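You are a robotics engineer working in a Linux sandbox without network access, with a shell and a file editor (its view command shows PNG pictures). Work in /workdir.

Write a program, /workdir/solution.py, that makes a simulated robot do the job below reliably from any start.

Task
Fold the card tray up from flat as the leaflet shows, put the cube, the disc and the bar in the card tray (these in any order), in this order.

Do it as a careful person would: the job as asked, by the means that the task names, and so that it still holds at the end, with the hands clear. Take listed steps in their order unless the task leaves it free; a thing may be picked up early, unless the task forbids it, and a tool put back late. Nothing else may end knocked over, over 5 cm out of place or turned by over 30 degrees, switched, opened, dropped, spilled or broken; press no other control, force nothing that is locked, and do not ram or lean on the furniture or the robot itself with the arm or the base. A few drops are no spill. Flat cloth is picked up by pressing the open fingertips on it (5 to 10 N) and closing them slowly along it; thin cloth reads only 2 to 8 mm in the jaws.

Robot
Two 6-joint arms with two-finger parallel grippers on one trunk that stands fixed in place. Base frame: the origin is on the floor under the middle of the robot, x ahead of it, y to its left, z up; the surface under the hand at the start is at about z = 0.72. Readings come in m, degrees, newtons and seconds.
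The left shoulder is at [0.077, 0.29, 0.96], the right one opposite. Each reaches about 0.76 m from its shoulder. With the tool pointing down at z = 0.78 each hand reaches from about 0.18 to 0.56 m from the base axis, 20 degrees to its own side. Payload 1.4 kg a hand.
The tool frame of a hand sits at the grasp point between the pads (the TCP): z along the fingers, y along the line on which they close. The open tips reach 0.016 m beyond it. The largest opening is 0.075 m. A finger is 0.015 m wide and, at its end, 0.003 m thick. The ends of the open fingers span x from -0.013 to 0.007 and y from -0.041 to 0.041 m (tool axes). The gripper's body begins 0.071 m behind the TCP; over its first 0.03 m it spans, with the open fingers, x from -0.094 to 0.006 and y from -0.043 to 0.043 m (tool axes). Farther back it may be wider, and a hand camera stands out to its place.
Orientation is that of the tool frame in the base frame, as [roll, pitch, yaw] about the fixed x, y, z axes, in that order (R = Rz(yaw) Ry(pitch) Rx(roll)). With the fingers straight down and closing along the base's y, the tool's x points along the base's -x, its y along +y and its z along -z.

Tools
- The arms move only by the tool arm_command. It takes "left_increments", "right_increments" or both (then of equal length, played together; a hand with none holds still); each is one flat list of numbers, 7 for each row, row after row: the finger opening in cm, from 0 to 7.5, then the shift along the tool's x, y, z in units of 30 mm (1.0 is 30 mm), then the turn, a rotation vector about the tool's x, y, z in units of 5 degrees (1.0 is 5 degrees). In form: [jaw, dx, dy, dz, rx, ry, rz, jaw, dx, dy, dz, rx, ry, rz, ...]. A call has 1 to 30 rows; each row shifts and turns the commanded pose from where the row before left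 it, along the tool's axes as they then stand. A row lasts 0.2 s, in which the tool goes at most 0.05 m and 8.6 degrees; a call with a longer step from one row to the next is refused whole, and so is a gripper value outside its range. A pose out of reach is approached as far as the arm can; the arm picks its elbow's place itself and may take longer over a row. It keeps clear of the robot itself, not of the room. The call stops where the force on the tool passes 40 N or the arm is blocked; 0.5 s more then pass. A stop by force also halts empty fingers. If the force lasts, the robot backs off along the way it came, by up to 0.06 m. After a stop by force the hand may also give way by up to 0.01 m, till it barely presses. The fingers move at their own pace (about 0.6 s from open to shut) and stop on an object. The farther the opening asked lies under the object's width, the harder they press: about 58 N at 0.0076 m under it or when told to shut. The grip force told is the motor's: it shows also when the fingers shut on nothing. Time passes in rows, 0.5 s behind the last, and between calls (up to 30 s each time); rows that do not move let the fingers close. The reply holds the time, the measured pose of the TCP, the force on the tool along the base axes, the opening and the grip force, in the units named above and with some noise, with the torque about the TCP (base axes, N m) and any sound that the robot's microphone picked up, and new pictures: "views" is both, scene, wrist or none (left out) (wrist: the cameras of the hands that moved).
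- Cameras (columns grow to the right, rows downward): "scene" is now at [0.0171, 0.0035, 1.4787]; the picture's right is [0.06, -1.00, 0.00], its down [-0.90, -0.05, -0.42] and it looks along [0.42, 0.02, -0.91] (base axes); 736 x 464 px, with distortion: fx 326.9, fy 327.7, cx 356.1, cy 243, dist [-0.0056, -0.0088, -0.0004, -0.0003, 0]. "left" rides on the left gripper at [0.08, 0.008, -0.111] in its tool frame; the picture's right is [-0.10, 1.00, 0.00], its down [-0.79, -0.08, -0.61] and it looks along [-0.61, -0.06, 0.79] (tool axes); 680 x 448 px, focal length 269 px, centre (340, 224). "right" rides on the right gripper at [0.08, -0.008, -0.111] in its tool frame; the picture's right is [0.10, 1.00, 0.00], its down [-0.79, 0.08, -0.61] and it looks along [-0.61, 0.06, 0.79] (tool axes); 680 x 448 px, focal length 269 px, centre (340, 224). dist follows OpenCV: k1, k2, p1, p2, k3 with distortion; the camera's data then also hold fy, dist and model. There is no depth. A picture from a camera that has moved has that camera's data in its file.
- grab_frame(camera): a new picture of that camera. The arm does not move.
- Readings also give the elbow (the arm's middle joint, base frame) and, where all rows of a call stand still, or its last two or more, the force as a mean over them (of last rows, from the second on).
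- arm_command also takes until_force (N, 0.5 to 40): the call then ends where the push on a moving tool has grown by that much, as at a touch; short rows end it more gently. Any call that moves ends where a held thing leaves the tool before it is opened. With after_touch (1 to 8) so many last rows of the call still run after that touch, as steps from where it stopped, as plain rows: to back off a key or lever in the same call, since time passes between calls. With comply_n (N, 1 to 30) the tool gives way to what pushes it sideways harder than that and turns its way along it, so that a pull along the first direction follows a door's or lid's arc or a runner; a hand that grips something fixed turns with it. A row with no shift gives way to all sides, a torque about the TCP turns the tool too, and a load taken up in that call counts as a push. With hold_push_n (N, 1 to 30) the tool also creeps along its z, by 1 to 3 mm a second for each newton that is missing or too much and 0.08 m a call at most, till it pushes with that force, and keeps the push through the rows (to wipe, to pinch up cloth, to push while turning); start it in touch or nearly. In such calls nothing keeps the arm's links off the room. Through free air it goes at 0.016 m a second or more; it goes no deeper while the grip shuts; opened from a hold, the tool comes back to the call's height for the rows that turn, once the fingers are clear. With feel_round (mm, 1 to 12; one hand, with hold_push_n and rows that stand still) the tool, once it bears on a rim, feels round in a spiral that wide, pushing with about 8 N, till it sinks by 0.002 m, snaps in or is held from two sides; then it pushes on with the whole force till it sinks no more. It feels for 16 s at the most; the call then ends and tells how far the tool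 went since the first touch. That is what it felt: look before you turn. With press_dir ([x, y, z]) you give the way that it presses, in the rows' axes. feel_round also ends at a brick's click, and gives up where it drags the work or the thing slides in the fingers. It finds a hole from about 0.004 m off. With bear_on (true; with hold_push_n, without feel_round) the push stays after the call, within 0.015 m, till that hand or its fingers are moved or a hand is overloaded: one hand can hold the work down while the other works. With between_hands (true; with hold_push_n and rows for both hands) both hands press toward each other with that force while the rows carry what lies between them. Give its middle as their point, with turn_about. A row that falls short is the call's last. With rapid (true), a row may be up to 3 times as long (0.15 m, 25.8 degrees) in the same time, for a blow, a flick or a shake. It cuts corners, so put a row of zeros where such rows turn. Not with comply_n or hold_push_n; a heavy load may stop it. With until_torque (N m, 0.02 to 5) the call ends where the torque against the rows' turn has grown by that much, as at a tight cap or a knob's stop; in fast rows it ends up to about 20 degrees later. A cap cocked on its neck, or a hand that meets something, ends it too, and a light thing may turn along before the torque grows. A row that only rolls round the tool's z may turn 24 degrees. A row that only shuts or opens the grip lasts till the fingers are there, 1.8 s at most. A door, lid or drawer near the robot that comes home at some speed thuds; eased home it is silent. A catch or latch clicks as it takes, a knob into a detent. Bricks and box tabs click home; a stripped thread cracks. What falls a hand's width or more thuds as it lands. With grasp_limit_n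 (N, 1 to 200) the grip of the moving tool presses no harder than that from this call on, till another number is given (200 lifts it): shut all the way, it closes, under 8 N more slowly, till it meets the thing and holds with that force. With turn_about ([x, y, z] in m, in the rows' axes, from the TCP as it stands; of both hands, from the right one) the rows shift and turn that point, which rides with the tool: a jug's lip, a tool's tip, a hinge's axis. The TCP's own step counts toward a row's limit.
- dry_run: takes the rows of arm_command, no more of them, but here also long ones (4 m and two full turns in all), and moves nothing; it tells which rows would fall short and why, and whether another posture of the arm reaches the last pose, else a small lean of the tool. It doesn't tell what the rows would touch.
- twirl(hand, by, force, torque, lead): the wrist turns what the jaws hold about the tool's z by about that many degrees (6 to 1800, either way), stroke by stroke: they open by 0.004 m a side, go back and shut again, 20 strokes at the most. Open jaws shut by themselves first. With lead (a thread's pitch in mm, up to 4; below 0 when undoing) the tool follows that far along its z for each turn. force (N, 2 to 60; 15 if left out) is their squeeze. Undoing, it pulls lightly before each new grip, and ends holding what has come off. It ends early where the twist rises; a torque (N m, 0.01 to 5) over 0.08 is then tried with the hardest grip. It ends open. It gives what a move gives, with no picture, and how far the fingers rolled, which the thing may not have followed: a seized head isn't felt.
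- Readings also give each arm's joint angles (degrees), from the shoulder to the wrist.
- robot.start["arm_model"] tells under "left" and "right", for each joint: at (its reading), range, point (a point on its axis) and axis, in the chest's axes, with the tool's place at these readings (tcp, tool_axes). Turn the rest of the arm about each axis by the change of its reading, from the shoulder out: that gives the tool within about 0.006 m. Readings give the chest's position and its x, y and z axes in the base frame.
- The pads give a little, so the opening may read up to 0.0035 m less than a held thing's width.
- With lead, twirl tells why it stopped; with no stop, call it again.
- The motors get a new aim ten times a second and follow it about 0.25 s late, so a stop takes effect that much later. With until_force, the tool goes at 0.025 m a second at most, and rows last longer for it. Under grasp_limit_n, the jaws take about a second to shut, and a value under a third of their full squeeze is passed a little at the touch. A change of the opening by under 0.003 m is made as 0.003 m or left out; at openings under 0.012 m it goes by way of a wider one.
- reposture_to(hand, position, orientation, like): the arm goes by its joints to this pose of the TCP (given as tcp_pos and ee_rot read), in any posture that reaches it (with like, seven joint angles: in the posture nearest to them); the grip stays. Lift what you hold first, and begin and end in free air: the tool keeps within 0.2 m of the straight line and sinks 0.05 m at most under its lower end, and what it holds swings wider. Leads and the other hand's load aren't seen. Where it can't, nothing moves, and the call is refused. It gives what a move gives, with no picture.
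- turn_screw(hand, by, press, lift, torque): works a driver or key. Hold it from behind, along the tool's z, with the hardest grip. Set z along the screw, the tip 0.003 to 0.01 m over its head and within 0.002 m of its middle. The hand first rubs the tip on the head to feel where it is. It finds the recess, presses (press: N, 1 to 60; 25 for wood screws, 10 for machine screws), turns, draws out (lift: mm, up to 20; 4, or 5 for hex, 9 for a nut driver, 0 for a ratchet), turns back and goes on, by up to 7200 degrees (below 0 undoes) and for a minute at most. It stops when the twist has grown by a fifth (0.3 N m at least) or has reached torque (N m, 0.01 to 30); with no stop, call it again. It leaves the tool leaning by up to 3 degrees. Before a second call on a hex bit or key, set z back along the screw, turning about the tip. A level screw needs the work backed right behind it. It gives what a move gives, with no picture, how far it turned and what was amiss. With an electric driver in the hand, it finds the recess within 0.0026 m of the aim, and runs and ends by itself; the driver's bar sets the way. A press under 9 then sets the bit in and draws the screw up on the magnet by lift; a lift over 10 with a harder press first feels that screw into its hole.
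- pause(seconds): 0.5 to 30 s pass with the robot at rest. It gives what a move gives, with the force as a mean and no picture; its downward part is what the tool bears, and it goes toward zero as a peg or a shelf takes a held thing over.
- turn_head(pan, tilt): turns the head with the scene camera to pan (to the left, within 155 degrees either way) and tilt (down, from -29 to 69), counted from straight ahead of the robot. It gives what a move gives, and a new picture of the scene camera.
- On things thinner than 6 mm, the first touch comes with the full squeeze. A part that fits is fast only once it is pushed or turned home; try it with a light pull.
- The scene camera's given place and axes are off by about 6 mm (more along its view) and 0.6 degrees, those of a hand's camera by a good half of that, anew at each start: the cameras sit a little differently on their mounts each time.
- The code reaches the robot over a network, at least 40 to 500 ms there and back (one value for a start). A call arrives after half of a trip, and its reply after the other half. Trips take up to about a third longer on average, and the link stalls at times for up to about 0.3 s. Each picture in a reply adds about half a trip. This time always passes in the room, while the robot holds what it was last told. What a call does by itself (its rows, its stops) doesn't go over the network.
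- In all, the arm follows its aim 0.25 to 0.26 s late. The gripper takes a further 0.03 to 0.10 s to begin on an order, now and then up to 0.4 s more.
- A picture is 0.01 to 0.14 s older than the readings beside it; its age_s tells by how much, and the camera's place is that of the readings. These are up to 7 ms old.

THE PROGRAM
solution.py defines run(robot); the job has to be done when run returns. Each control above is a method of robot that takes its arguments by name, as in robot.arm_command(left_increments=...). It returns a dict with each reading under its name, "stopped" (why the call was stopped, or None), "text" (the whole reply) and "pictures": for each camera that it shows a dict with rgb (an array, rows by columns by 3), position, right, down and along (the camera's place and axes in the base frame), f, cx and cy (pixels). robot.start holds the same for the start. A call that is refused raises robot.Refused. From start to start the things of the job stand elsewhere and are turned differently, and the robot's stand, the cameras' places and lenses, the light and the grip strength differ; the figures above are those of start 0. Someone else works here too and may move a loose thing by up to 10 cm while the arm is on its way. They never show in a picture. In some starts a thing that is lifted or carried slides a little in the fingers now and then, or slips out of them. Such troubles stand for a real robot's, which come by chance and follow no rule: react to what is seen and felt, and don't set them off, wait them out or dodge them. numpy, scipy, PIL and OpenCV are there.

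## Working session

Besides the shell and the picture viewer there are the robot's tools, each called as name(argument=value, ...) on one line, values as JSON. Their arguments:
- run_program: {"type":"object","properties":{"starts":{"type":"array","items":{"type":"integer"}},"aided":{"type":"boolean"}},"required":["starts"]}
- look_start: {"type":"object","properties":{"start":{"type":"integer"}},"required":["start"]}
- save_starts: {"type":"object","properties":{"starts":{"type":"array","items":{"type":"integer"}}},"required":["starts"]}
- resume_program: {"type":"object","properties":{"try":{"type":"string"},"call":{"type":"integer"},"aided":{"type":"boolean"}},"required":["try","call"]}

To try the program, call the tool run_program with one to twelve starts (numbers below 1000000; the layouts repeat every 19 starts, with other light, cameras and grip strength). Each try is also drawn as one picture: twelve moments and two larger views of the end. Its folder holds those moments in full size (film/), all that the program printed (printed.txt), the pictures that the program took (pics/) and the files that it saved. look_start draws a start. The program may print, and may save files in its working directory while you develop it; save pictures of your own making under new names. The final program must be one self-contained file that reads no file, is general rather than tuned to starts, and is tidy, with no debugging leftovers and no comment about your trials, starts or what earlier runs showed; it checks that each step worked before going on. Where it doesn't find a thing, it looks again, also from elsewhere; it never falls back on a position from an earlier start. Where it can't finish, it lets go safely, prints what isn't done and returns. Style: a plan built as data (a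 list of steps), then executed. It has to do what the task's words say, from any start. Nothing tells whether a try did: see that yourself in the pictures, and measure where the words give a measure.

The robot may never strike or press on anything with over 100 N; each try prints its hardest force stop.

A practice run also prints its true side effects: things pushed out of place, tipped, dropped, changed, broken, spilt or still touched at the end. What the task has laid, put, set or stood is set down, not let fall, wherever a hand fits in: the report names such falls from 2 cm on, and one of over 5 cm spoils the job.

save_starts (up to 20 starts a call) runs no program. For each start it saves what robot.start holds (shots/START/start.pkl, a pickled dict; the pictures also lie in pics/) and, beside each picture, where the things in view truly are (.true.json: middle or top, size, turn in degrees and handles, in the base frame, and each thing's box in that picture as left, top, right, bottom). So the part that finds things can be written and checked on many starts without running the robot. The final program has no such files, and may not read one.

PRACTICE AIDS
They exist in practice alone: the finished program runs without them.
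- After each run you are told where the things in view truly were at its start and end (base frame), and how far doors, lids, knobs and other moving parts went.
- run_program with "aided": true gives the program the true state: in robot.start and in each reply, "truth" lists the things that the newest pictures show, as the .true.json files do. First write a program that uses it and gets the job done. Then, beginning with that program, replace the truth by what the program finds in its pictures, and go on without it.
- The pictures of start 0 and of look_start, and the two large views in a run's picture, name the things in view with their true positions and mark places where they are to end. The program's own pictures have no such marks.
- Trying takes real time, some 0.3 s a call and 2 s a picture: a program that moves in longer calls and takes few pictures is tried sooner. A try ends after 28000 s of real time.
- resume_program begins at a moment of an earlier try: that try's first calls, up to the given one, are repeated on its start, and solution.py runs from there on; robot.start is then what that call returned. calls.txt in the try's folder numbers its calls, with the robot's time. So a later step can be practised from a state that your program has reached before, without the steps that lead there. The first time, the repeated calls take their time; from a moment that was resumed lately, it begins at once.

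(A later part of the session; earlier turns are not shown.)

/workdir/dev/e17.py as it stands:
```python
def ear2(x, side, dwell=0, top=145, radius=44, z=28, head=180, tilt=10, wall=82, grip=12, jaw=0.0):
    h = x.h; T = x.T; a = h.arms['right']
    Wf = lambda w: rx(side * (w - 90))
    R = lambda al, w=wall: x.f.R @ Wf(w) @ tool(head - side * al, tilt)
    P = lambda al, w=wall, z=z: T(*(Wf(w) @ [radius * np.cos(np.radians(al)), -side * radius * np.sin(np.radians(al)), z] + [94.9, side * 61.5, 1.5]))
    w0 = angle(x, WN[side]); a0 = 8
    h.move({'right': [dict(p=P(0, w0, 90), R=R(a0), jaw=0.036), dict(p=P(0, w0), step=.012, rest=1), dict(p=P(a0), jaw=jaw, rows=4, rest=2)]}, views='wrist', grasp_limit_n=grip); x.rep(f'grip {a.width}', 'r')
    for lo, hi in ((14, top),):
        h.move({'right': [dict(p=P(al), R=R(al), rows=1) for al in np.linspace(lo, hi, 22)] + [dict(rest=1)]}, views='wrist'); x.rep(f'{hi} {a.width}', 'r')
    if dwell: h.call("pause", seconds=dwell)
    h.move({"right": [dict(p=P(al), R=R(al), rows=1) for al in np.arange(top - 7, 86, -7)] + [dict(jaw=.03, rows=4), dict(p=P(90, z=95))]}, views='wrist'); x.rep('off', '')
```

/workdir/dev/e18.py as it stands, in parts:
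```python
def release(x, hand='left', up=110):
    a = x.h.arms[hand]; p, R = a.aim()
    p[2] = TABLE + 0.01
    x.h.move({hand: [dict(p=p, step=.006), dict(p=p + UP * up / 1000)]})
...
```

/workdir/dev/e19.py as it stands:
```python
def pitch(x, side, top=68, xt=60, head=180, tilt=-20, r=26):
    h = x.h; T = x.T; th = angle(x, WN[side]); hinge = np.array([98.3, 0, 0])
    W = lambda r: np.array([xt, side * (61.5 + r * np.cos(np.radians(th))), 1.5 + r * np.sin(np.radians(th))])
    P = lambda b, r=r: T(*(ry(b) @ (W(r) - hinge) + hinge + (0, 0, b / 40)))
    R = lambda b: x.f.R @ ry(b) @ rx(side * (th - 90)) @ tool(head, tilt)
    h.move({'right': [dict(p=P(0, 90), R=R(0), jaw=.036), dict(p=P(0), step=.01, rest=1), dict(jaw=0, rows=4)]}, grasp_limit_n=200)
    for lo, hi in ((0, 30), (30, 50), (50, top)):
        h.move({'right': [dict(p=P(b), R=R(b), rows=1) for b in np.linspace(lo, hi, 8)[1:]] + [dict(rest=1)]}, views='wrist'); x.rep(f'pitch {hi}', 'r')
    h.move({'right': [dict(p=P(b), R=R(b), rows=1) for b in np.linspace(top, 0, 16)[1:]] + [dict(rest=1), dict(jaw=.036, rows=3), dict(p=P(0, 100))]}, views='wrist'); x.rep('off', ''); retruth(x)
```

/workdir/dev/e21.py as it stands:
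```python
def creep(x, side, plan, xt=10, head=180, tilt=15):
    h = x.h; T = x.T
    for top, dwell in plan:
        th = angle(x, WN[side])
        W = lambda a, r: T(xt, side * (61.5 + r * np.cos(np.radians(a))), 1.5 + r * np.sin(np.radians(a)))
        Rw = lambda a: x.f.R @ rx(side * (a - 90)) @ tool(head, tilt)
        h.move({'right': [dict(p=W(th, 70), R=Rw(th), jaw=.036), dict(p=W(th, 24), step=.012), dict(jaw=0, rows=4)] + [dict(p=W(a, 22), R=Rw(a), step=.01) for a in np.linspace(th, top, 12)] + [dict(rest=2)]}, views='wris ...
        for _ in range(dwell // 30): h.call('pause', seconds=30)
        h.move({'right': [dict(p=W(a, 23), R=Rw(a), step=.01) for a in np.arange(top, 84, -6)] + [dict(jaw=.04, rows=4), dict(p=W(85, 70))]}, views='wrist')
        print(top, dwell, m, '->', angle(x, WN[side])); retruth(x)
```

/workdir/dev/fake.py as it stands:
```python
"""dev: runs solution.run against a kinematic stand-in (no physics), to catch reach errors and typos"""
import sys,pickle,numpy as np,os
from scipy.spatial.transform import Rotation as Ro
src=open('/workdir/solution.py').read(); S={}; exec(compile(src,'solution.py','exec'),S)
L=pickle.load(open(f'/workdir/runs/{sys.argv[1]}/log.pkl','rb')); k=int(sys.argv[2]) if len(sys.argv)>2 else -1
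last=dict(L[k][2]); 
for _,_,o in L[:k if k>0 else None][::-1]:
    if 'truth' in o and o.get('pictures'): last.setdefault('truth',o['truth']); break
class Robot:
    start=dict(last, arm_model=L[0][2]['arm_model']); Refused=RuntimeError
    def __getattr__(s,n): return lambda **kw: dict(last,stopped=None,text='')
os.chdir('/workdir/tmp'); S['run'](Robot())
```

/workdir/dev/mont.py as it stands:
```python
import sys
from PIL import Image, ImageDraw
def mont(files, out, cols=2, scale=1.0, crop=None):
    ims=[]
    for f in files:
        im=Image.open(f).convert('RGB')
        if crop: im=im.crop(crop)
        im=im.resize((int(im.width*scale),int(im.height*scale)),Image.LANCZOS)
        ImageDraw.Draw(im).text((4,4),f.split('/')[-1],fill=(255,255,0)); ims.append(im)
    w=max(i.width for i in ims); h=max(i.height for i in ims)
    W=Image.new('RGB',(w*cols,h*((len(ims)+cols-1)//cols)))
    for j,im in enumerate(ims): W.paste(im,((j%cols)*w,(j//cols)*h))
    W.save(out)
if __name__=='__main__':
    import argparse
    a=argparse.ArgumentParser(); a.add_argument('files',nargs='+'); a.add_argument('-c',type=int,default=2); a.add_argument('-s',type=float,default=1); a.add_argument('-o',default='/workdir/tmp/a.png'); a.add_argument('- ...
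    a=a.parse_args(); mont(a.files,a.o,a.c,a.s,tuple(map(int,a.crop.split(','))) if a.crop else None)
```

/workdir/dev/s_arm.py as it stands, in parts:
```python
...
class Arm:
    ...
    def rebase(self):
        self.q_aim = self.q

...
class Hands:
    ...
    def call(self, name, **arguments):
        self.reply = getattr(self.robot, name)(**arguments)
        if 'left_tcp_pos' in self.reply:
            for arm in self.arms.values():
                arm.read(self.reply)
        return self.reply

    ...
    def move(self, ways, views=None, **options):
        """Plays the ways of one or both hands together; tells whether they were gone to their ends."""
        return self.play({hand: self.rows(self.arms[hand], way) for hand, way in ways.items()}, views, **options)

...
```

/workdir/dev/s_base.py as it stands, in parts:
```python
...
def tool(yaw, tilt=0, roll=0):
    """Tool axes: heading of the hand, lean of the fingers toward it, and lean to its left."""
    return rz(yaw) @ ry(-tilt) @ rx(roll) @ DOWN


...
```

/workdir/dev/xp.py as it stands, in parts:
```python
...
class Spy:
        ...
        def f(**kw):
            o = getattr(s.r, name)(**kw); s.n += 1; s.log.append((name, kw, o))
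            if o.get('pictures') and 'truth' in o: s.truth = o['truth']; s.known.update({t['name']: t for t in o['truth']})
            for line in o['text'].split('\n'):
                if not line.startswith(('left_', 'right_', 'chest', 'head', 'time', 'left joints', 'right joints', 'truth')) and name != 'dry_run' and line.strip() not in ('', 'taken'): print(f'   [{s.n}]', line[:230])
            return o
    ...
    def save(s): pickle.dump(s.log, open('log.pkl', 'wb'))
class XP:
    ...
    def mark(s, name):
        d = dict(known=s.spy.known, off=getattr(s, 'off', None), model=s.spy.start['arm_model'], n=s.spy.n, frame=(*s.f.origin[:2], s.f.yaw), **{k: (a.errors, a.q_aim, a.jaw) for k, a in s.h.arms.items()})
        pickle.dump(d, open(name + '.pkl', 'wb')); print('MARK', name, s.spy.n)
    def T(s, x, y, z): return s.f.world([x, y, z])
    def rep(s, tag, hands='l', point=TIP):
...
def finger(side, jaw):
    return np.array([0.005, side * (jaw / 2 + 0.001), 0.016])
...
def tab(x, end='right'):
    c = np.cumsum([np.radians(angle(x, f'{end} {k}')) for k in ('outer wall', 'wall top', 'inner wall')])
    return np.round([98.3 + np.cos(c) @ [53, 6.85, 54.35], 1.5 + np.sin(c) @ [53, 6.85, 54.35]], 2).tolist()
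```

resume_program(try="040_start10", call=89, aided=true)

```text
start 10: the program ran to its end; ended at 490 s after 13 calls; force stops 0; side effects: lab tray is still touched; picture: runs/047_start10/film.png
truly, at the start (base frame, m): card tray middle [0.384, -0.102, 0.721], turned -132.0 degrees; cube middle [0.686, -0.085, 0.736], turned 31.0 degrees; card tray inside top [0.387, -0.105, 0.723], turned -132.0 degrees; disc middle [0.667, 0.176, 0.73], turned -100.0 degrees; bar middle [0.578, 0.119, 0.729], turned -167.0 degrees; card tray left front ear middle [0.402, 0.047, 0.721], turned to 0.0 degrees (shut 90.0, open 0.0); card tray right outer wall middle [0.3, -0.195, 0.721], turned to 0.0 degrees (shut 90.0, open 0.0); card tray right front ear middle [0.238, -0.134, 0.721], turned to 0.0 degrees (shut 90.0, open 0.0); card tray right wall top middle [0.28, -0.217, 0.721], turned to 0.0 degrees (shut 90.0, open 0.0); card tray right inner wall middle [0.261, -0.239, 0.721], turned to 0.0 degrees (shut 90.0, open 0.0); card tray front wall middle [0.319, -0.043, 0.721], turned to 0.0 degrees (shut 90.0, open 0.0); card tray right back ear middle [0.367, -0.251, 0.721], turned to 0.0 degrees (shut 90.0, open 0.0); card tray back wall middle [0.45, -0.161, 0.721], turned to 0.0 degrees (shut 90.0, open 0.0); card tray left outer wall middle [0.468, -0.009, 0.721], turned to 0.0 degrees (shut 90.0, open 0.0); card tray left wall top middle [0.488, 0.013, 0.721], turned to 0.0 degrees (shut 90.0, open 0.0); card tray left inner wall middle [0.508, 0.035, 0.721], turned to 0.0 degrees (shut 90.0, open 0.0)
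truly, at the end (base frame, m): card tray middle [0.413, -0.129, 0.721], turned -106.0 degrees; cube middle [0.686, -0.085, 0.736], turned 31.0 degrees; card tray inside top [0.416, -0.131, 0.723], turned -106.0 degrees; disc middle [0.667, 0.176, 0.73], turned -100.0 degrees; card tray left outer wall middle [0.446, -0.009, 0.722], turned to 0.6 degrees (shut 90.0, open 0.0); card tray right wall top middle [0.387, -0.221, 0.776], turned to 69.8 degrees (shut 90.0, open 0.0); card tray front wall middle [0.352, -0.113, 0.748], turned to 87.7 degrees (shut 90.0, open 0.0); card tray left front ear middle [0.379, 0.006, 0.746], turned to -12.2 degrees (shut 90.0, open 0.0); card tray back wall middle [0.475, -0.147, 0.748], turned to 83.7 degrees (shut 90.0, open 0.0); card tray left back ear middle [0.508, -0.029, 0.747], turned to -1.0 degrees (shut 90.0, open 0.0); card tray right inner wall middle [0.388, -0.217, 0.751], turned to 106.9 degrees (shut 90.0, open 0.0); card tray left wall top middle [0.454, 0.02, 0.722], turned to 0.5 degrees (shut 90.0, open 0.0); card tray right outer wall middle [0.386, -0.224, 0.748], turned to 89.6 degrees (shut 90.0, open 0.0); card tray right front ear middle [0.353, -0.212, 0.748], turned to 89.5 degrees (shut 90.0, open 0.0); card tray right back ear middle [0.423, -0.231, 0.75], turned to 89.5 degrees (shut 90.0, open 0.0); card tray left inner wall middle [0.462, 0.048, 0.723], turned to -0.0 degrees (shut 90.0, open 0.0)
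truly, parts that move: card tray left front ear turns from 90 (shut) to 0 (open) degrees: 0 at the start, -12.3 to 0 on the way, -12.2 at the end; card tray right outer wall turns from 90 (shut) to 0 (open) degrees: 0 at the start, 0 to 89.7 on the way, 89.6 at the end; card tray right front ear turns from 90 (shut) to 0 (open) degrees: 0 at the start, 0 to 89.5 on the way, 89.5 at the end; card tray right wall top turns from 90 (shut) to 0 (open) degrees: 0 at the start, 0 to 69.9 on the way, 69.8 at the end; card tray right inner wall turns from 90 (shut) to 0 (open) degrees: 0 at the start, 0 to 107.2 on the way, 106.9 at the end; card tray front wall turns from 90 (shut) to 0 (open) degrees: 0 at the start, 0 to 87.7 on the way, 87.7 at the end; card tray right back ear turns from 90 (shut) to 0 (open) degrees: 0 at the start, 0 to 89.5 on the way, 89.5 at the end; card tray back wall turns from 90 (shut) to 0 (open) degrees: 0 at the start, 0 to 83.8 on the way, 83.7 at the end
 92 hold: l aim [-55.   -0.  -13.8] at [-56.4  -2.5  -1.7] F [-5.7 -8.1 26.5] | bw=84 fw=88 lfe=-12 rbe=90 rfe=90 riw=107 row=90 rwt=70 tray [0.7 1.2 1. ] 0 0
 93 down [88.84, 2.65]: r aim [81.8 -5.  16. ] at [82.4 -6.4 18.6] F [-0.2 -0.4  3.2] | bw=84 fw=88 lfe=-12 rbe=90 rfe=90 riw=107 row=90 rwt=70 tray [0.7 1.2 1. ] -1 0
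 94 push [88.75, 2.66]: r aim [88.8 -5.  15. ] at [89.3 -6.1 15.7] F [-1.5  1.6 -0.5] | bw=84 fw=88 lfe=-12 rbe=90 rfe=90 riw=107 row=90 rwt=70 tray [0.7 1.2 1. ] -1 0
 95 push [88.65, 2.66]: r aim [92.8 -5.  13. ] at [89.8 -6.1 14.8] F [-2.8  1.3  1. ] | bw=84 fw=88 lfe=-12 rbe=90 rfe=90 riw=107 row=90 rwt=70 tray [1.7 1.5 1. ] -1 0
 96 push [88.65, 2.66]: r aim [96.8 -5.  11. ] at [90.8 -5.7 13.9] F [-1.8  0.   2. ] | bw=84 fw=88 lfe=-12 rbe=90 rfe=90 riw=107 row=90 rwt=70 tray [1.7 1.5 1. ] -1 0
 97 push [88.65, 2.66]: r aim [100.6  -5.    9. ] at [91.  -5.1 12.2] F [-3.6  1.8  1.1] | bw=84 fw=88 lfe=-12 rbe=90 rfe=90 riw=107 row=90 rwt=70 tray [1.4 2.4 1. ] -1 0
 98 push [88.84, 2.64]: r aim [104.6  -5.    7. ] at [92.8 -4.  11.6] F [-4.1  0.6  2.4] | bw=84 fw=88 lfe=-12 rbe=90 rfe=90 riw=107 row=90 rwt=70 tray [3.3 3.  1. ] -1 0
 99 push [88.84, 2.64]: r aim [104.6  -5.    3. ] at [92.7 -3.2  8. ] F [-3.7 -0.9  4.2] | bw=84 fw=88 lfe=-12 rbe=90 rfe=90 riw=107 row=90 rwt=70 tray [3.3 3.  1. ] -1 0
100 push [88.75, 2.66]: r aim [94.8 -5.   3. ] at [90.2 -4.1  5.7] F [ 0.7 -2.2 -0.2] | bw=84 fw=88 lfe=-12 rbe=90 rfe=90 riw=107 row=90 rwt=70 tray [3.3 3.  1. ] -1 0
101 push [88.75, 2.67]: r aim [84.8 -5.   6. ] at [83.9 -6.1  8.2] F [ 3. -3.  2.] | bw=84 fw=88 lfe=-12 rbe=90 rfe=90 riw=107 row=90 rwt=70 tray [3.1 3.9 1. ] -1 0
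102 off [88.75, 2.67]: r aim [ 79.8  -5.  110. ] at [ 80.1  -7.6 108.9] F [ 0.4  1.1 -3.2] | bw=84 fw=88 lfe=-12 rbe=90 rfe=90 riw=107 row=90 rwt=70 tray [3.1 3.9 1. ] -1 0
MARK end1 102
```

```bash
cd /workdir/dev
cat > r.py <<'EOF'
def run(robot):
    x = XP(robot, '/workdir/runs/045_start10/end1.pkl'); h = x.h; T = x.T; a = h.arms['right']
    try:
        R = x.f.R @ tool(90, 12); pt = np.array([0.005, 0, 0.016])
        h.move({'right': [dict(p=T(94, -3, 80), R=R, jaw=0, point=pt, rest=3), dict(p=T(94, -3, 64), step=.005, rest=2)]}, views='wrist'); x.rep(f'over {tab(x)}', 'r', pt)
        for z in (54, 49, 44, 39):
            h.move({'right': [dict(p=T(94, -3, z), point=pt, step=.003, rest=1)]}, views='wrist'); x.rep(f'z {z} {tab(x)}', 'r', pt)
            if a.force[2] > 30: break
        h.move({'right': [dict(p=T(94, -3, 100), point=pt, step=.01, rest=1)]}, views='wrist'); x.rep(f'off {tab(x)}', 'r', pt)
        x.mark('pressed')
    except Trouble as e: print(e)
    finally:
        x.spy.save()
EOF
./mk.sh e15.py e16.py e17.py e18.py e19.py e20.py e21.py e22.py r.py;python fake.py 045_start10 | tail -1
```

```text
MARK pressed 102
```

resume_program(try="045_start10", call=96, aided=true)

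```text
start 10: the program ran to its end; ended at 488 s after 6 calls; force stops 0; side effects: lab tray is still touched; picture: runs/048_start10/film.png
truly, at the start (base frame, m): card tray middle [0.384, -0.102, 0.721], turned -132.0 degrees; cube middle [0.686, -0.085, 0.736], turned 31.0 degrees; card tray inside top [0.387, -0.105, 0.723], turned -132.0 degrees; disc middle [0.667, 0.176, 0.73], turned -100.0 degrees; bar middle [0.578, 0.119, 0.729], turned -167.0 degrees; card tray left front ear middle [0.402, 0.047, 0.721], turned to 0.0 degrees (shut 90.0, open 0.0); card tray right outer wall middle [0.3, -0.195, 0.721], turned to 0.0 degrees (shut 90.0, open 0.0); card tray right front ear middle [0.238, -0.134, 0.721], turned to 0.0 degrees (shut 90.0, open 0.0); card tray right wall top middle [0.28, -0.217, 0.721], turned to 0.0 degrees (shut 90.0, open 0.0); card tray right inner wall middle [0.261, -0.239, 0.721], turned to 0.0 degrees (shut 90.0, open 0.0); card tray front wall middle [0.319, -0.043, 0.721], turned to 0.0 degrees (shut 90.0, open 0.0); card tray right back ear middle [0.367, -0.251, 0.721], turned to 0.0 degrees (shut 90.0, open 0.0); card tray back wall middle [0.45, -0.161, 0.721], turned to 0.0 degrees (shut 90.0, open 0.0); card tray left outer wall middle [0.468, -0.009, 0.721], turned to 0.0 degrees (shut 90.0, open 0.0); card tray left wall top middle [0.488, 0.013, 0.721], turned to 0.0 degrees (shut 90.0, open 0.0); card tray left inner wall middle [0.508, 0.035, 0.721], turned to 0.0 degrees (shut 90.0, open 0.0)
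truly, at the end (base frame, m): card tray middle [0.411, -0.126, 0.721], turned -105.0 degrees; cube middle [0.686, -0.085, 0.736], turned 31.0 degrees; card tray inside top [0.415, -0.127, 0.723], turned -105.0 degrees; disc middle [0.667, 0.176, 0.73], turned -100.0 degrees; card tray right wall top middle [0.386, -0.217, 0.776], turned to 69.6 degrees (shut 90.0, open 0.0); card tray left outer wall middle [0.445, -0.005, 0.722], turned to 0.5 degrees (shut 90.0, open 0.0); card tray right inner wall middle [0.387, -0.213, 0.751], turned to 108.5 degrees (shut 90.0, open 0.0); card tray right outer wall middle [0.385, -0.22, 0.748], turned to 89.7 degrees (shut 90.0, open 0.0); card tray front wall middle [0.35, -0.109, 0.748], turned to 86.8 degrees (shut 90.0, open 0.0); card tray back wall middle [0.473, -0.143, 0.748], turned to 83.7 degrees (shut 90.0, open 0.0); card tray left back ear middle [0.506, -0.025, 0.747], turned to -1.0 degrees (shut 90.0, open 0.0); card tray left front ear middle [0.377, 0.01, 0.746], turned to -12.2 degrees (shut 90.0, open 0.0); card tray right front ear middle [0.351, -0.208, 0.748], turned to 89.5 degrees (shut 90.0, open 0.0); card tray right back ear middle [0.422, -0.227, 0.75], turned to 89.5 degrees (shut 90.0, open 0.0); card tray left wall top middle [0.453, 0.024, 0.722], turned to 0.5 degrees (shut 90.0, open 0.0); card tray left inner wall middle [0.46, 0.052, 0.723], turned to -0.0 degrees (shut 90.0, open 0.0)
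truly, parts that move: card tray left front ear turns from 90 (shut) to 0 (open) degrees: 0 at the start, -12.3 to 0 on the way, -12.2 at the end; card tray right outer wall turns from 90 (shut) to 0 (open) degrees: 0 at the start, 0 to 90.4 on the way, 89.7 at the end; card tray right front ear turns from 90 (shut) to 0 (open) degrees: 0 at the start, 0 to 89.8 on the way, 89.5 at the end; card tray right wall top turns from 90 (shut) to 0 (open) degrees: 0 at the start, 0 to 70.4 on the way, 69.6 at the end; card tray right inner wall turns from 90 (shut) to 0 (open) degrees: 0 at the start, 0 to 110 on the way, 108.5 at the end; card tray front wall turns from 90 (shut) to 0 (open) degrees: 0 at the start, 0 to 87.7 on the way, 86.8 at the end; card tray right back ear turns from 90 (shut) to 0 (open) degrees: 0 at the start, 0 to 89.8 on the way, 89.5 at the end; card tray back wall turns from 90 (shut) to 0 (open) degrees: 0 at the start, 0 to 83.8 on the way, 83.7 at the end
 97 over [90.37, 2.59]: r aim [94. -3. 64.] at [94.  -2.3 65.5] F [-1.  -0.9  2.9] | bw=84 fw=87 lfe=-12 rbe=90 rfe=90 riw=109 row=90 rwt=70 tray [0.7 1.2 1. ] -1 0
 98 z 54 [90.27, 2.59]: r aim [94. -3. 54.] at [93.9 -3.5 57.1] F [ 0.6 -1.   4. ] | bw=84 fw=87 lfe=-12 rbe=90 rfe=90 riw=109 row=90 rwt=70 tray [0.7 1.2 1. ] -1 0
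 99 z 49 [90.26, 2.57]: r aim [94. -3. 49.] at [94.  -4.  55.4] F [ 1.5  1.2 18.2] | bw=84 fw=87 lfe=-12 rbe=90 rfe=90 riw=108 row=90 rwt=70 tray [0.7 1.2 1. ] -1 0
100 z 44 [90.14, 2.52]: r aim [94. -3. 44.] at [95.  -4.7 53.1] F [ 1.2 -3.1 28.4] | bw=84 fw=87 lfe=-12 rbe=90 rfe=90 riw=108 row=90 rwt=70 tray [0.7 1.2 1. ] 0 0
101 z 39 [90.26, 2.56]: r aim [94. -3. 39.] at [97.  -7.3 49.6] F [ 2.4 -3.5 33.3] | bw=84 fw=87 lfe=-12 rbe=90 rfe=90 riw=108 row=90 rwt=70 tray [0.7 1.2 1. ] 0 0
102 off [90.08, 2.61]: r aim [ 94.  -3. 100.] at [94.8 -3.2 97.8] F [-0.2  0.5 -4. ] | bw=84 fw=87 lfe=-12 rbe=90 rfe=90 riw=108 row=90 rwt=70 tray [0.7 1.2 1. ] 0 0
MARK pressed 102
```

```bash
cd /workdir/dev; cat > r.py <<'EOF'
def run(robot):
    x = XP(robot, '/workdir/runs/040_start10/end1.pkl'); h = x.h; T = x.T; a = h.arms['right']; b = h.arms['left']; b.rebase()
    def go(tag, legs, **o):
        h.move({'right': legs + [dict(rest=1)]}, views='wrist', **o); x.rep(f'{tag} {tab(x)} {a.width} {h.reply["right_grip_force"]}', 'r', finger(1, a.width))
    try:
        R = x.f.R @ tool(90, 5); L = x.f.R @ tool(15, 58); pt = np.array([0.005, 0, 0.016])
        release(x, up=90)
        go('down', [dict(p=T(95, 22, 110), R=R, jaw=.035), dict(p=T(95, 22, 13), R=R, jaw=.035, step=.012)])
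        go('shut', [dict(jaw=0, rows=4, rest=4)], grasp_limit_n=12)
        h.move({'left': [dict(p=T(20, -35, 110), R=L, jaw=0, point=pt), dict(p=T(93, -35, 72), step=.01), dict(p=T(93, -35, 64), step=.005, rest=2)]}, views='both'); x.rep(f'over {tab(x)}', 'l', pt)
        for z in (55, 48, 41, 34, 27):
            h.move({'left': [dict(p=T(93, -35, z), point=pt, step=.003, rest=1)]}, views='both'); x.rep(f'z {z} {tab(x)}', 'l', pt)
            if b.force[2] > 30: break
        h.move({'left': [dict(p=T(93, -35, 72), point=pt, step=.01), dict(p=T(0, -35, 110))]}, views='both'); x.rep(f'off {tab(x)}', 'l', pt)
        go('off', [dict(jaw=.035, rows=4), dict(p=T(95, 22, 110))])
        x.mark('end1')
    except Trouble as e: print(e)
    finally:
        x.spy.save()
EOF
./mk.sh e15.py e16.py e17.py e18.py e19.py e20.py e21.py e22.py r.py;python fake.py 040_start10 | tail -1
```

```text
MARK end1 100
```

resume_program(try="040_start10", call=89, aided=true)

```text
start 10: the program ran to its end; ended at 484 s after 10 calls; force stops 0; side effects: none; picture: runs/049_start10/film.png
truly, at the start (base frame, m): card tray middle [0.384, -0.102, 0.721], turned -132.0 degrees; cube middle [0.686, -0.085, 0.736], turned 31.0 degrees; card tray inside top [0.387, -0.105, 0.723], turned -132.0 degrees; disc middle [0.667, 0.176, 0.73], turned -100.0 degrees; bar middle [0.578, 0.119, 0.729], turned -167.0 degrees; card tray left front ear middle [0.402, 0.047, 0.721], turned to 0.0 degrees (shut 90.0, open 0.0); card tray right outer wall middle [0.3, -0.195, 0.721], turned to 0.0 degrees (shut 90.0, open 0.0); card tray right front ear middle [0.238, -0.134, 0.721], turned to 0.0 degrees (shut 90.0, open 0.0); card tray right wall top middle [0.28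, -0.217, 0.721], turned to 0.0 degrees (shut 90.0, open 0.0); card tray right inner wall middle [0.261, -0.239, 0.721], turned to 0.0 degrees (shut 90.0, open 0.0); card tray front wall middle [0.319, -0.043, 0.721], turned to 0.0 degrees (shut 90.0, open 0.0); card tray right back ear middle [0.367, -0.251, 0.721], turned to 0.0 degrees (shut 90.0, open 0.0); card tray back wall middle [0.45, -0.161, 0.721], turned to 0.0 degrees (shut 90.0, open 0.0); card tray left outer wall middle [0.468, -0.009, 0.721], turned to 0.0 degrees (shut 90.0, open 0.0); card tray left wall top middle [0.488, 0.013, 0.721], turned to 0.0 degrees (shut 90.0, open 0.0); card tray left inner wall middle [0.508, 0.035, 0.721], turned to 0.0 degrees (shut 90.0, open 0.0)
truly, at the end (base frame, m): card tray middle [0.413, -0.117, 0.721], turned -105.0 degrees; cube middle [0.686, -0.085, 0.736], turned 31.0 degrees; card tray inside top [0.417, -0.118, 0.723], turned -105.0 degrees; disc middle [0.667, 0.176, 0.73], turned -100.0 degrees; bar middle [0.578, 0.119, 0.729], turned -167.0 degrees; card tray right inner wall middle [0.386, -0.218, 0.775], turned to 63.8 degrees (shut 90.0, open 0.0); card tray right wall top middle [0.379, -0.243, 0.767], turned to 52.9 degrees (shut 90.0, open 0.0); card tray right back ear middle [0.424, -0.22, 0.75], turned to 86.3 degrees (shut 90.0, open 0.0); card tray front wall middle [0.353, -0.101, 0.748], turned to 88.1 degrees (shut 90.0, open 0.0); card tray right outer wall middle [0.383, -0.228, 0.742], turned to 51.8 degrees (shut 90.0, open 0.0); card tray right front ear middle [0.354, -0.2, 0.748], turned to 89.4 degrees (shut 90.0, open 0.0); card tray back wall middle [0.475, -0.134, 0.748], turned to 83.6 degrees (shut 90.0, open 0.0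); card tray left front ear middle [0.379, 0.018, 0.747], turned to -12.2 degrees (shut 90.0, open 0.0); card tray left outer wall middle [0.446, 0.003, 0.722], turned to 0.9 degrees (shut 90.0, open 0.0); card tray left back ear middle [0.508, -0.017, 0.747], turned to -1.0 degrees (shut 90.0, open 0.0); card tray left wall top middle [0.454, 0.032, 0.722], turned to 1.0 degrees (shut 90.0, open 0.0)
truly, parts that move: card tray left front ear turns from 90 (shut) to 0 (open) degrees: 0 at the start, -12.3 to 0 on the way, -12.2 at the end; card tray right outer wall turns from 90 (shut) to 0 (open) degrees: 0 at the start, 0 to 90.1 on the way, 51.8 at the end; card tray right front ear turns from 90 (shut) to 0 (open) degrees: 0 at the start, 0 to 89.7 on the way, 89.4 at the end; card tray right wall top turns from 90 (shut) to 0 (open) degrees: 0 at the start, 0 to 71.5 on the way, 52.9 at the end; card tray right inner wall turns from 90 (shut) to 0 (open) degrees: 0 at the start, 0 to 110.3 on the way, 63.8 at the end; card tray front wall turns from 90 (shut) to 0 (open) degrees: 0 at the start, 0 to 91.5 on the way, 88.1 at the end; card tray right back ear turns from 90 (shut) to 0 (open) degrees: 0 at the start, 0 to 89.7 on the way, 86.3 at the end; card tray back wall turns from 90 (shut) to 0 (open) degrees: 0 at the start, 0 to 83.8 on the way, 83.6 at the end
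 91 down [88.84, 2.65] 0.0353 0.1: r aim [76.3 20.  12.8] at [76.4 20.1 15.5] F [0.7 0.1 2.7] | bw=84 fw=88 lfe=-12 rbe=90 rfe=90 riw=107 row=90 rwt=70 tray [0.7 1.2 1. ] 0 0
 92 shut [91.88, 2.53] 0.0091 9.1: r aim [89.4 20.  12.8] at [88.8 19.7 14.9] F [ 0.2 -0.8  2. ] | bw=84 fw=87 lfe=-12 rbe=90 rfe=90 riw=110 row=90 rwt=70 tray [-1.2  0.7  2. ] 0 0
 93 over [91.97, 2.52]: l aim [ 93. -35.  64.] at [ 93.1 -37.3  63.9] F [-2.1 -2.7  3.3] | bw=84 fw=87 lfe=-12 rbe=90 rfe=90 riw=110 row=90 rwt=70 tray [-1.2  0.7  1. ] 0 0
 94 z 55 [91.97, 2.52]: l aim [ 93. -35.  55.] at [ 92.9 -36.9  57.1] F [-1.6 -1.5  4.3] | bw=84 fw=87 lfe=-12 rbe=90 rfe=90 riw=110 row=90 rwt=70 tray [-1.2  0.7  1. ] 0 0
 95 z 48 [91.87, 2.52]: l aim [ 93. -35.  48.] at [ 92.2 -31.9  54.6] F [-4.4 -3.9 13.2] | bw=84 fw=90 lfe=-12 rbe=90 rfe=90 riw=110 row=90 rwt=70 tray [-1.2  0.7  1. ] 0 0
 96 z 41 [91.95, 2.48]: l aim [ 93. -35.  41.] at [ 92.5 -28.   52.7] F [-6.2 -6.  22.5] | bw=84 fw=92 lfe=-12 rbe=90 rfe=90 riw=110 row=90 rwt=70 tray [-1.2  0.7  1. ] 0 0
 97 z 34 [91.92, 2.38]: l aim [ 93. -35.  34.] at [ 93.  -25.1  51.3] F [-10.4  -8.8  30.1] | bw=84 fw=92 lfe=-12 rbe=90 rfe=90 riw=109 row=90 rwt=71 tray [-0.5  1.9  1. ] 0 0
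 98 off [91.9, 2.32]: l aim [ -0. -35. 110.] at [ -0.1 -32.1 107.8] F [ 2.4  5.9 -3. ] | bw=84 fw=91 lfe=-12 rbe=90 rfe=90 riw=109 row=90 rwt=72 tray [-0.5  1.9  1. ] 0 0
 99 off [57.42, 49.21] 0.0353 0.1: r aim [ 76.4  20.  109.8] at [ 75.3  19.5 108.1] F [-0.3  0.7 -2. ] | bw=84 fw=88 lfe=-12 low=2 rbe=86 rfe=90 riw=64 row=72 rwt=53 tray [ 6.8  1.8 39. ] 0 12
MARK end1 99
```

```bash
cd /workdir; ls runs/049_start10/pics | grep png | tr '\n' ' '; python dev/mont.py $(ls runs/049_start10/pics/*left.png | tail -3 | head -2) $(ls runs/049_start10/pics/*scene.png | tail -2 | head -1) -c 2
```

```text
129_right.png 131_right.png 132_right.png 133_left.png 133_scene.png 134_left.png 134_scene.png 135_left.png 135_scene.png 136_left.png 136_scene.png 137_left.png 137_scene.png 138_left.png 138_scene.png 139_right.png 
```

View /workdir/tmp/a.png

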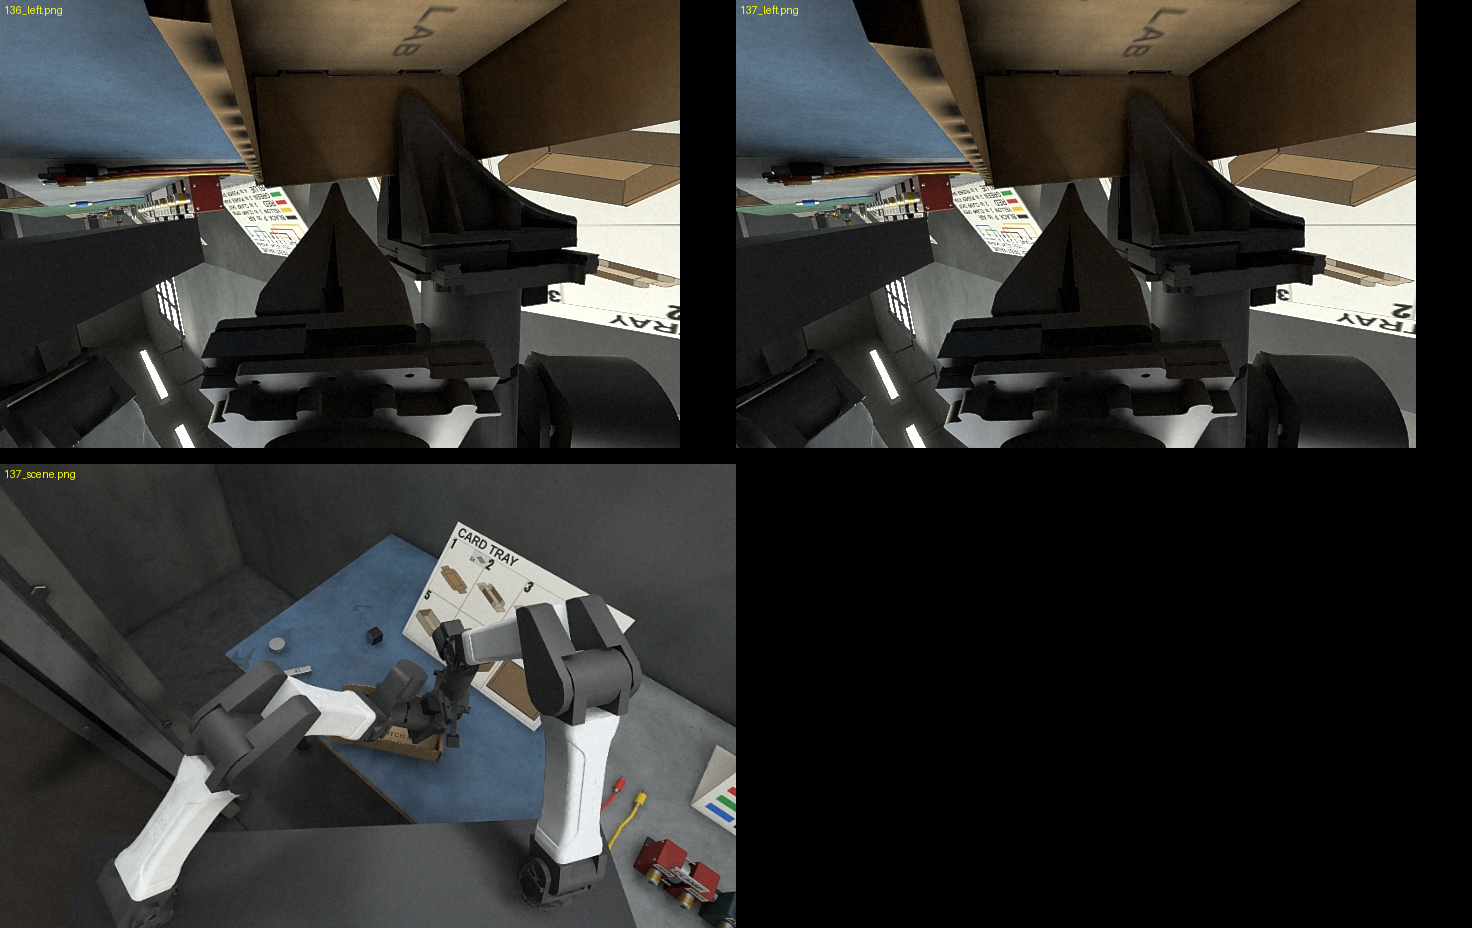

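```bash
cd /workdir/dev; sed -i 's/tool(15, 58)/tool(-3, 57)/; s/T(20, -35, 110)/T(20, -33, 110)/; s/-35/-33/g' r.py; sed -i "s/views='both'/views='wrist'/g" r.py
./mk.sh e15.py e16.py e17.py e18.py e19.py e20.py e21.py e22.py r.py;python fake.py 040_start10 | tail -1
```

```text
MARK end1 100
```

resume_program(try="040_start10", call=89, aided=true)

```text
start 10: the program ran to its end; ended at 486 s after 11 calls; force stops 0; side effects: none; picture: runs/050_start10/film.png
truly, at the start (base frame, m): card tray middle [0.384, -0.102, 0.721], turned -132.0 degrees; cube middle [0.686, -0.085, 0.736], turned 31.0 degrees; card tray inside top [0.387, -0.105, 0.723], turned -132.0 degrees; disc middle [0.667, 0.176, 0.73], turned -100.0 degrees; bar middle [0.578, 0.119, 0.729], turned -167.0 degrees; card tray left front ear middle [0.402, 0.047, 0.721], turned to 0.0 degrees (shut 90.0, open 0.0); card tray right outer wall middle [0.3, -0.195, 0.721], turned to 0.0 degrees (shut 90.0, open 0.0); card tray right front ear middle [0.238, -0.134, 0.721], turned to 0.0 degrees (shut 90.0, open 0.0); card tray right wall top middle [0.28, -0.217, 0.721], turned to 0.0 degrees (shut 90.0, open 0.0); card tray right inner wall middle [0.261, -0.239, 0.721], turned to 0.0 degrees (shut 90.0, open 0.0); card tray front wall middle [0.319, -0.043, 0.721], turned to 0.0 degrees (shut 90.0, open 0.0); card tray right back ear middle [0.367, -0.251, 0.721], turned to 0.0 degrees (shut 90.0, open 0.0); card tray back wall middle [0.45, -0.161, 0.721], turned to 0.0 degrees (shut 90.0, open 0.0); card tray left outer wall middle [0.468, -0.009, 0.721], turned to 0.0 degrees (shut 90.0, open 0.0); card tray left wall top middle [0.488, 0.013, 0.721], turned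 to 0.0 degrees (shut 90.0, open 0.0); card tray left inner wall middle [0.508, 0.035, 0.721], turned to 0.0 degrees (shut 90.0, open 0.0)
truly, at the end (base frame, m): card tray middle [0.413, -0.116, 0.721], turned -105.0 degrees; cube middle [0.686, -0.085, 0.736], turned 31.0 degrees; card tray inside top [0.416, -0.117, 0.723], turned -105.0 degrees; disc middle [0.667, 0.176, 0.73], turned -100.0 degrees; bar middle [0.578, 0.119, 0.729], turned -167.0 degrees; card tray right inner wall middle [0.385, -0.217, 0.775], turned to 63.8 degrees (shut 90.0, open 0.0); card tray right wall top middle [0.378, -0.242, 0.767], turned to 52.8 degrees (shut 90.0, open 0.0); card tray front wall middle [0.352, -0.1, 0.748], turned to 86.8 degrees (shut 90.0, open 0.0); card tray right back ear middle [0.423, -0.22, 0.75], turned to 85.9 degrees (shut 90.0, open 0.0); card tray right outer wall middle [0.382, -0.227, 0.742], turned to 51.6 degrees (shut 90.0, open 0.0); card tray right front ear middle [0.353, -0.199, 0.748], turned to 89.3 degrees (shut 90.0, open 0.0); card tray back wall middle [0.475, -0.134, 0.748], turned to 83.6 degrees (shut 90.0, open 0.0); card tray left front ear middle [0.379, 0.019, 0.746], turned to -12.2 degrees (shut 90.0, open 0.0); card tray left outer wall middle [0.446, 0.004, 0.722], turned to 0.9 degrees (shut 90.0, open 0.0); card tray left back ear middle [0.508, -0.016, 0.747], turned to -1.0 degrees (shut 90.0, open 0.0); card tray left wall top middle [0.454, 0.033, 0.722], turned to 0.9 degrees (shut 90.0, open 0.0)
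truly, parts that move: card tray left front ear turns from 90 (shut) to 0 (open) degrees: 0 at the start, -12.3 to 0 on the way, -12.2 at the end; card tray right outer wall turns from 90 (shut) to 0 (open) degrees: 0 at the start, 0 to 90 on the way, 51.6 at the end; card tray right front ear turns from 90 (shut) to 0 (open) degrees: 0 at the start, 0 to 89.6 on the way, 89.3 at the end; card tray right wall top turns from 90 (shut) to 0 (open) degrees: 0 at the start, 0 to 71.4 on the way, 52.8 at the end; card tray right inner wall turns from 90 (shut) to 0 (open) degrees: 0 at the start, 0 to 110.3 on the way, 63.8 at the end; card tray front wall turns from 90 (shut) to 0 (open) degrees: 0 at the start, 0 to 87.7 on the way, 86.8 at the end; card tray right back ear turns from 90 (shut) to 0 (open) degrees: 0 at the start, 0 to 89.6 on the way, 85.9 at the end; card tray back wall turns from 90 (shut) to 0 (open) degrees: 0 at the start, 0 to 83.8 on the way, 83.6 at the end
 91 down [88.84, 2.65] 0.0353 0.1: r aim [76.3 20.  12.8] at [76.4 20.1 15.5] F [0.7 0.1 2.7] | bw=84 fw=88 lfe=-12 rbe=90 rfe=90 riw=107 row=90 rwt=70 tray [0.7 1.2 1. ] 0 0
 92 shut [91.88, 2.53] 0.0091 9.1: r aim [89.4 20.  12.8] at [88.8 19.7 14.9] F [ 0.2 -0.8  2. ] | bw=84 fw=87 lfe=-12 rbe=90 rfe=90 riw=110 row=90 rwt=70 tray [-1.2  0.7  2. ] 0 0
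 93 over [91.97, 2.52]: l aim [ 93. -33.  64.] at [ 94.  -35.1  66.4] F [-1.3 -1.7  3.2] | bw=84 fw=87 lfe=-12 rbe=90 rfe=90 riw=110 row=90 rwt=70 tray [-1.2  0.7  1. ] 0 0
 94 z 55 [91.97, 2.52]: l aim [ 93. -33.  55.] at [ 93.6 -35.2  58.2] F [-0.5 -0.1  2.5] | bw=84 fw=87 lfe=-12 rbe=90 rfe=90 riw=110 row=90 rwt=70 tray [-1.2  0.7  1. ] 0 0
 95 z 48 [91.97, 2.52]: l aim [ 93. -33.  48.] at [ 96.5 -31.8  55. ] F [-1.9 -1.9  4.9] | bw=84 fw=87 lfe=-12 rbe=90 rfe=90 riw=110 row=90 rwt=70 tray [-1.2  0.7  1. ] 0 0
 96 z 41 [91.96, 2.49]: l aim [ 93. -33.  41.] at [ 99.8 -31.7  52.2] F [-3.  -4.9  8.1] | bw=84 fw=87 lfe=-12 rbe=90 rfe=90 riw=110 row=90 rwt=70 tray [-1.2  0.7  2. ] 0 0
 97 z 34 [91.94, 2.46]: l aim [ 93. -33.  34.] at [102.4 -31.9  50.2] F [-3.7 -3.6  9.3] | bw=84 fw=87 lfe=-12 rbe=90 rfe=90 riw=110 row=90 rwt=70 tray [-1.2  0.7  2. ] 0 0
 98 z 27 [91.91, 2.37]: l aim [ 93. -33.  27.] at [105.3 -32.   48.3] F [-4.6 -4.6 12.7] | bw=84 fw=87 lfe=-12 rbe=90 rfe=90 riw=109 row=90 rwt=71 tray [-1.2  0.7  3. ] 0 1
 99 off [91.9, 2.35]: l aim [  0. -33. 110.] at [  0.3 -29.8 107.4] F [ 2.   6.5 -2.9] | bw=84 fw=87 lfe=-12 rbe=90 rfe=90 riw=109 row=90 rwt=71 tray [-3.4  1.2  1. ] -1 0
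100 off [73.45, 59.64] 0.035 0.2: r aim [ 76.5  20.  109.8] at [ 76.1  19.3 108.6] F [-0.3  0.4 -1.4] | bw=84 fw=87 lfe=-12 low=2 rbe=86 rfe=89 riw=64 row=54 rwt=53 tray [-9.5  0.6  3. ] 0 1
MARK end1 100
```

```bash
cd /workdir/dev; cat > r.py <<'EOF'
def run(robot):
    x = XP(robot, '/workdir/runs/040_start10/end1.pkl'); h = x.h; T = x.T; a = h.arms['right']; b = h.arms['left']; b.rebase()
    def go(tag, legs, **o):
        h.move({'right': legs + [dict(rest=1)]}, views='wrist', **o); x.rep(f'{tag} {tab(x)} {a.width} {h.reply["right_grip_force"]}', 'r', finger(1, a.width))
    try:
        R = x.f.R @ tool(90, 12)
        go('down', [dict(p=T(95, -5, 12), R=R, jaw=.035, step=.012)])
        for j in (.0097, .0092, .0087, .008):
            go(f'shut {j}', [dict(jaw=j, rows=4, rest=8)], grasp_limit_n=200)
            go('wait', [dict(jaw=j, rows=10)])
            if tab(x)[1] < 1.5: break
            go('open', [dict(jaw=.0135, rows=3)])
        go('off', [dict(jaw=.035, rows=4), dict(p=T(95, -5, 110))])
        x.mark('end1')
    except Trouble as e: print(e)
    finally:
        x.spy.save()
EOF
./mk.sh e15.py e16.py e17.py e18.py e19.py e20.py e21.py e22.py r.py;python fake.py 040_start10 | tail -1
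```

```text
MARK end1 103
```

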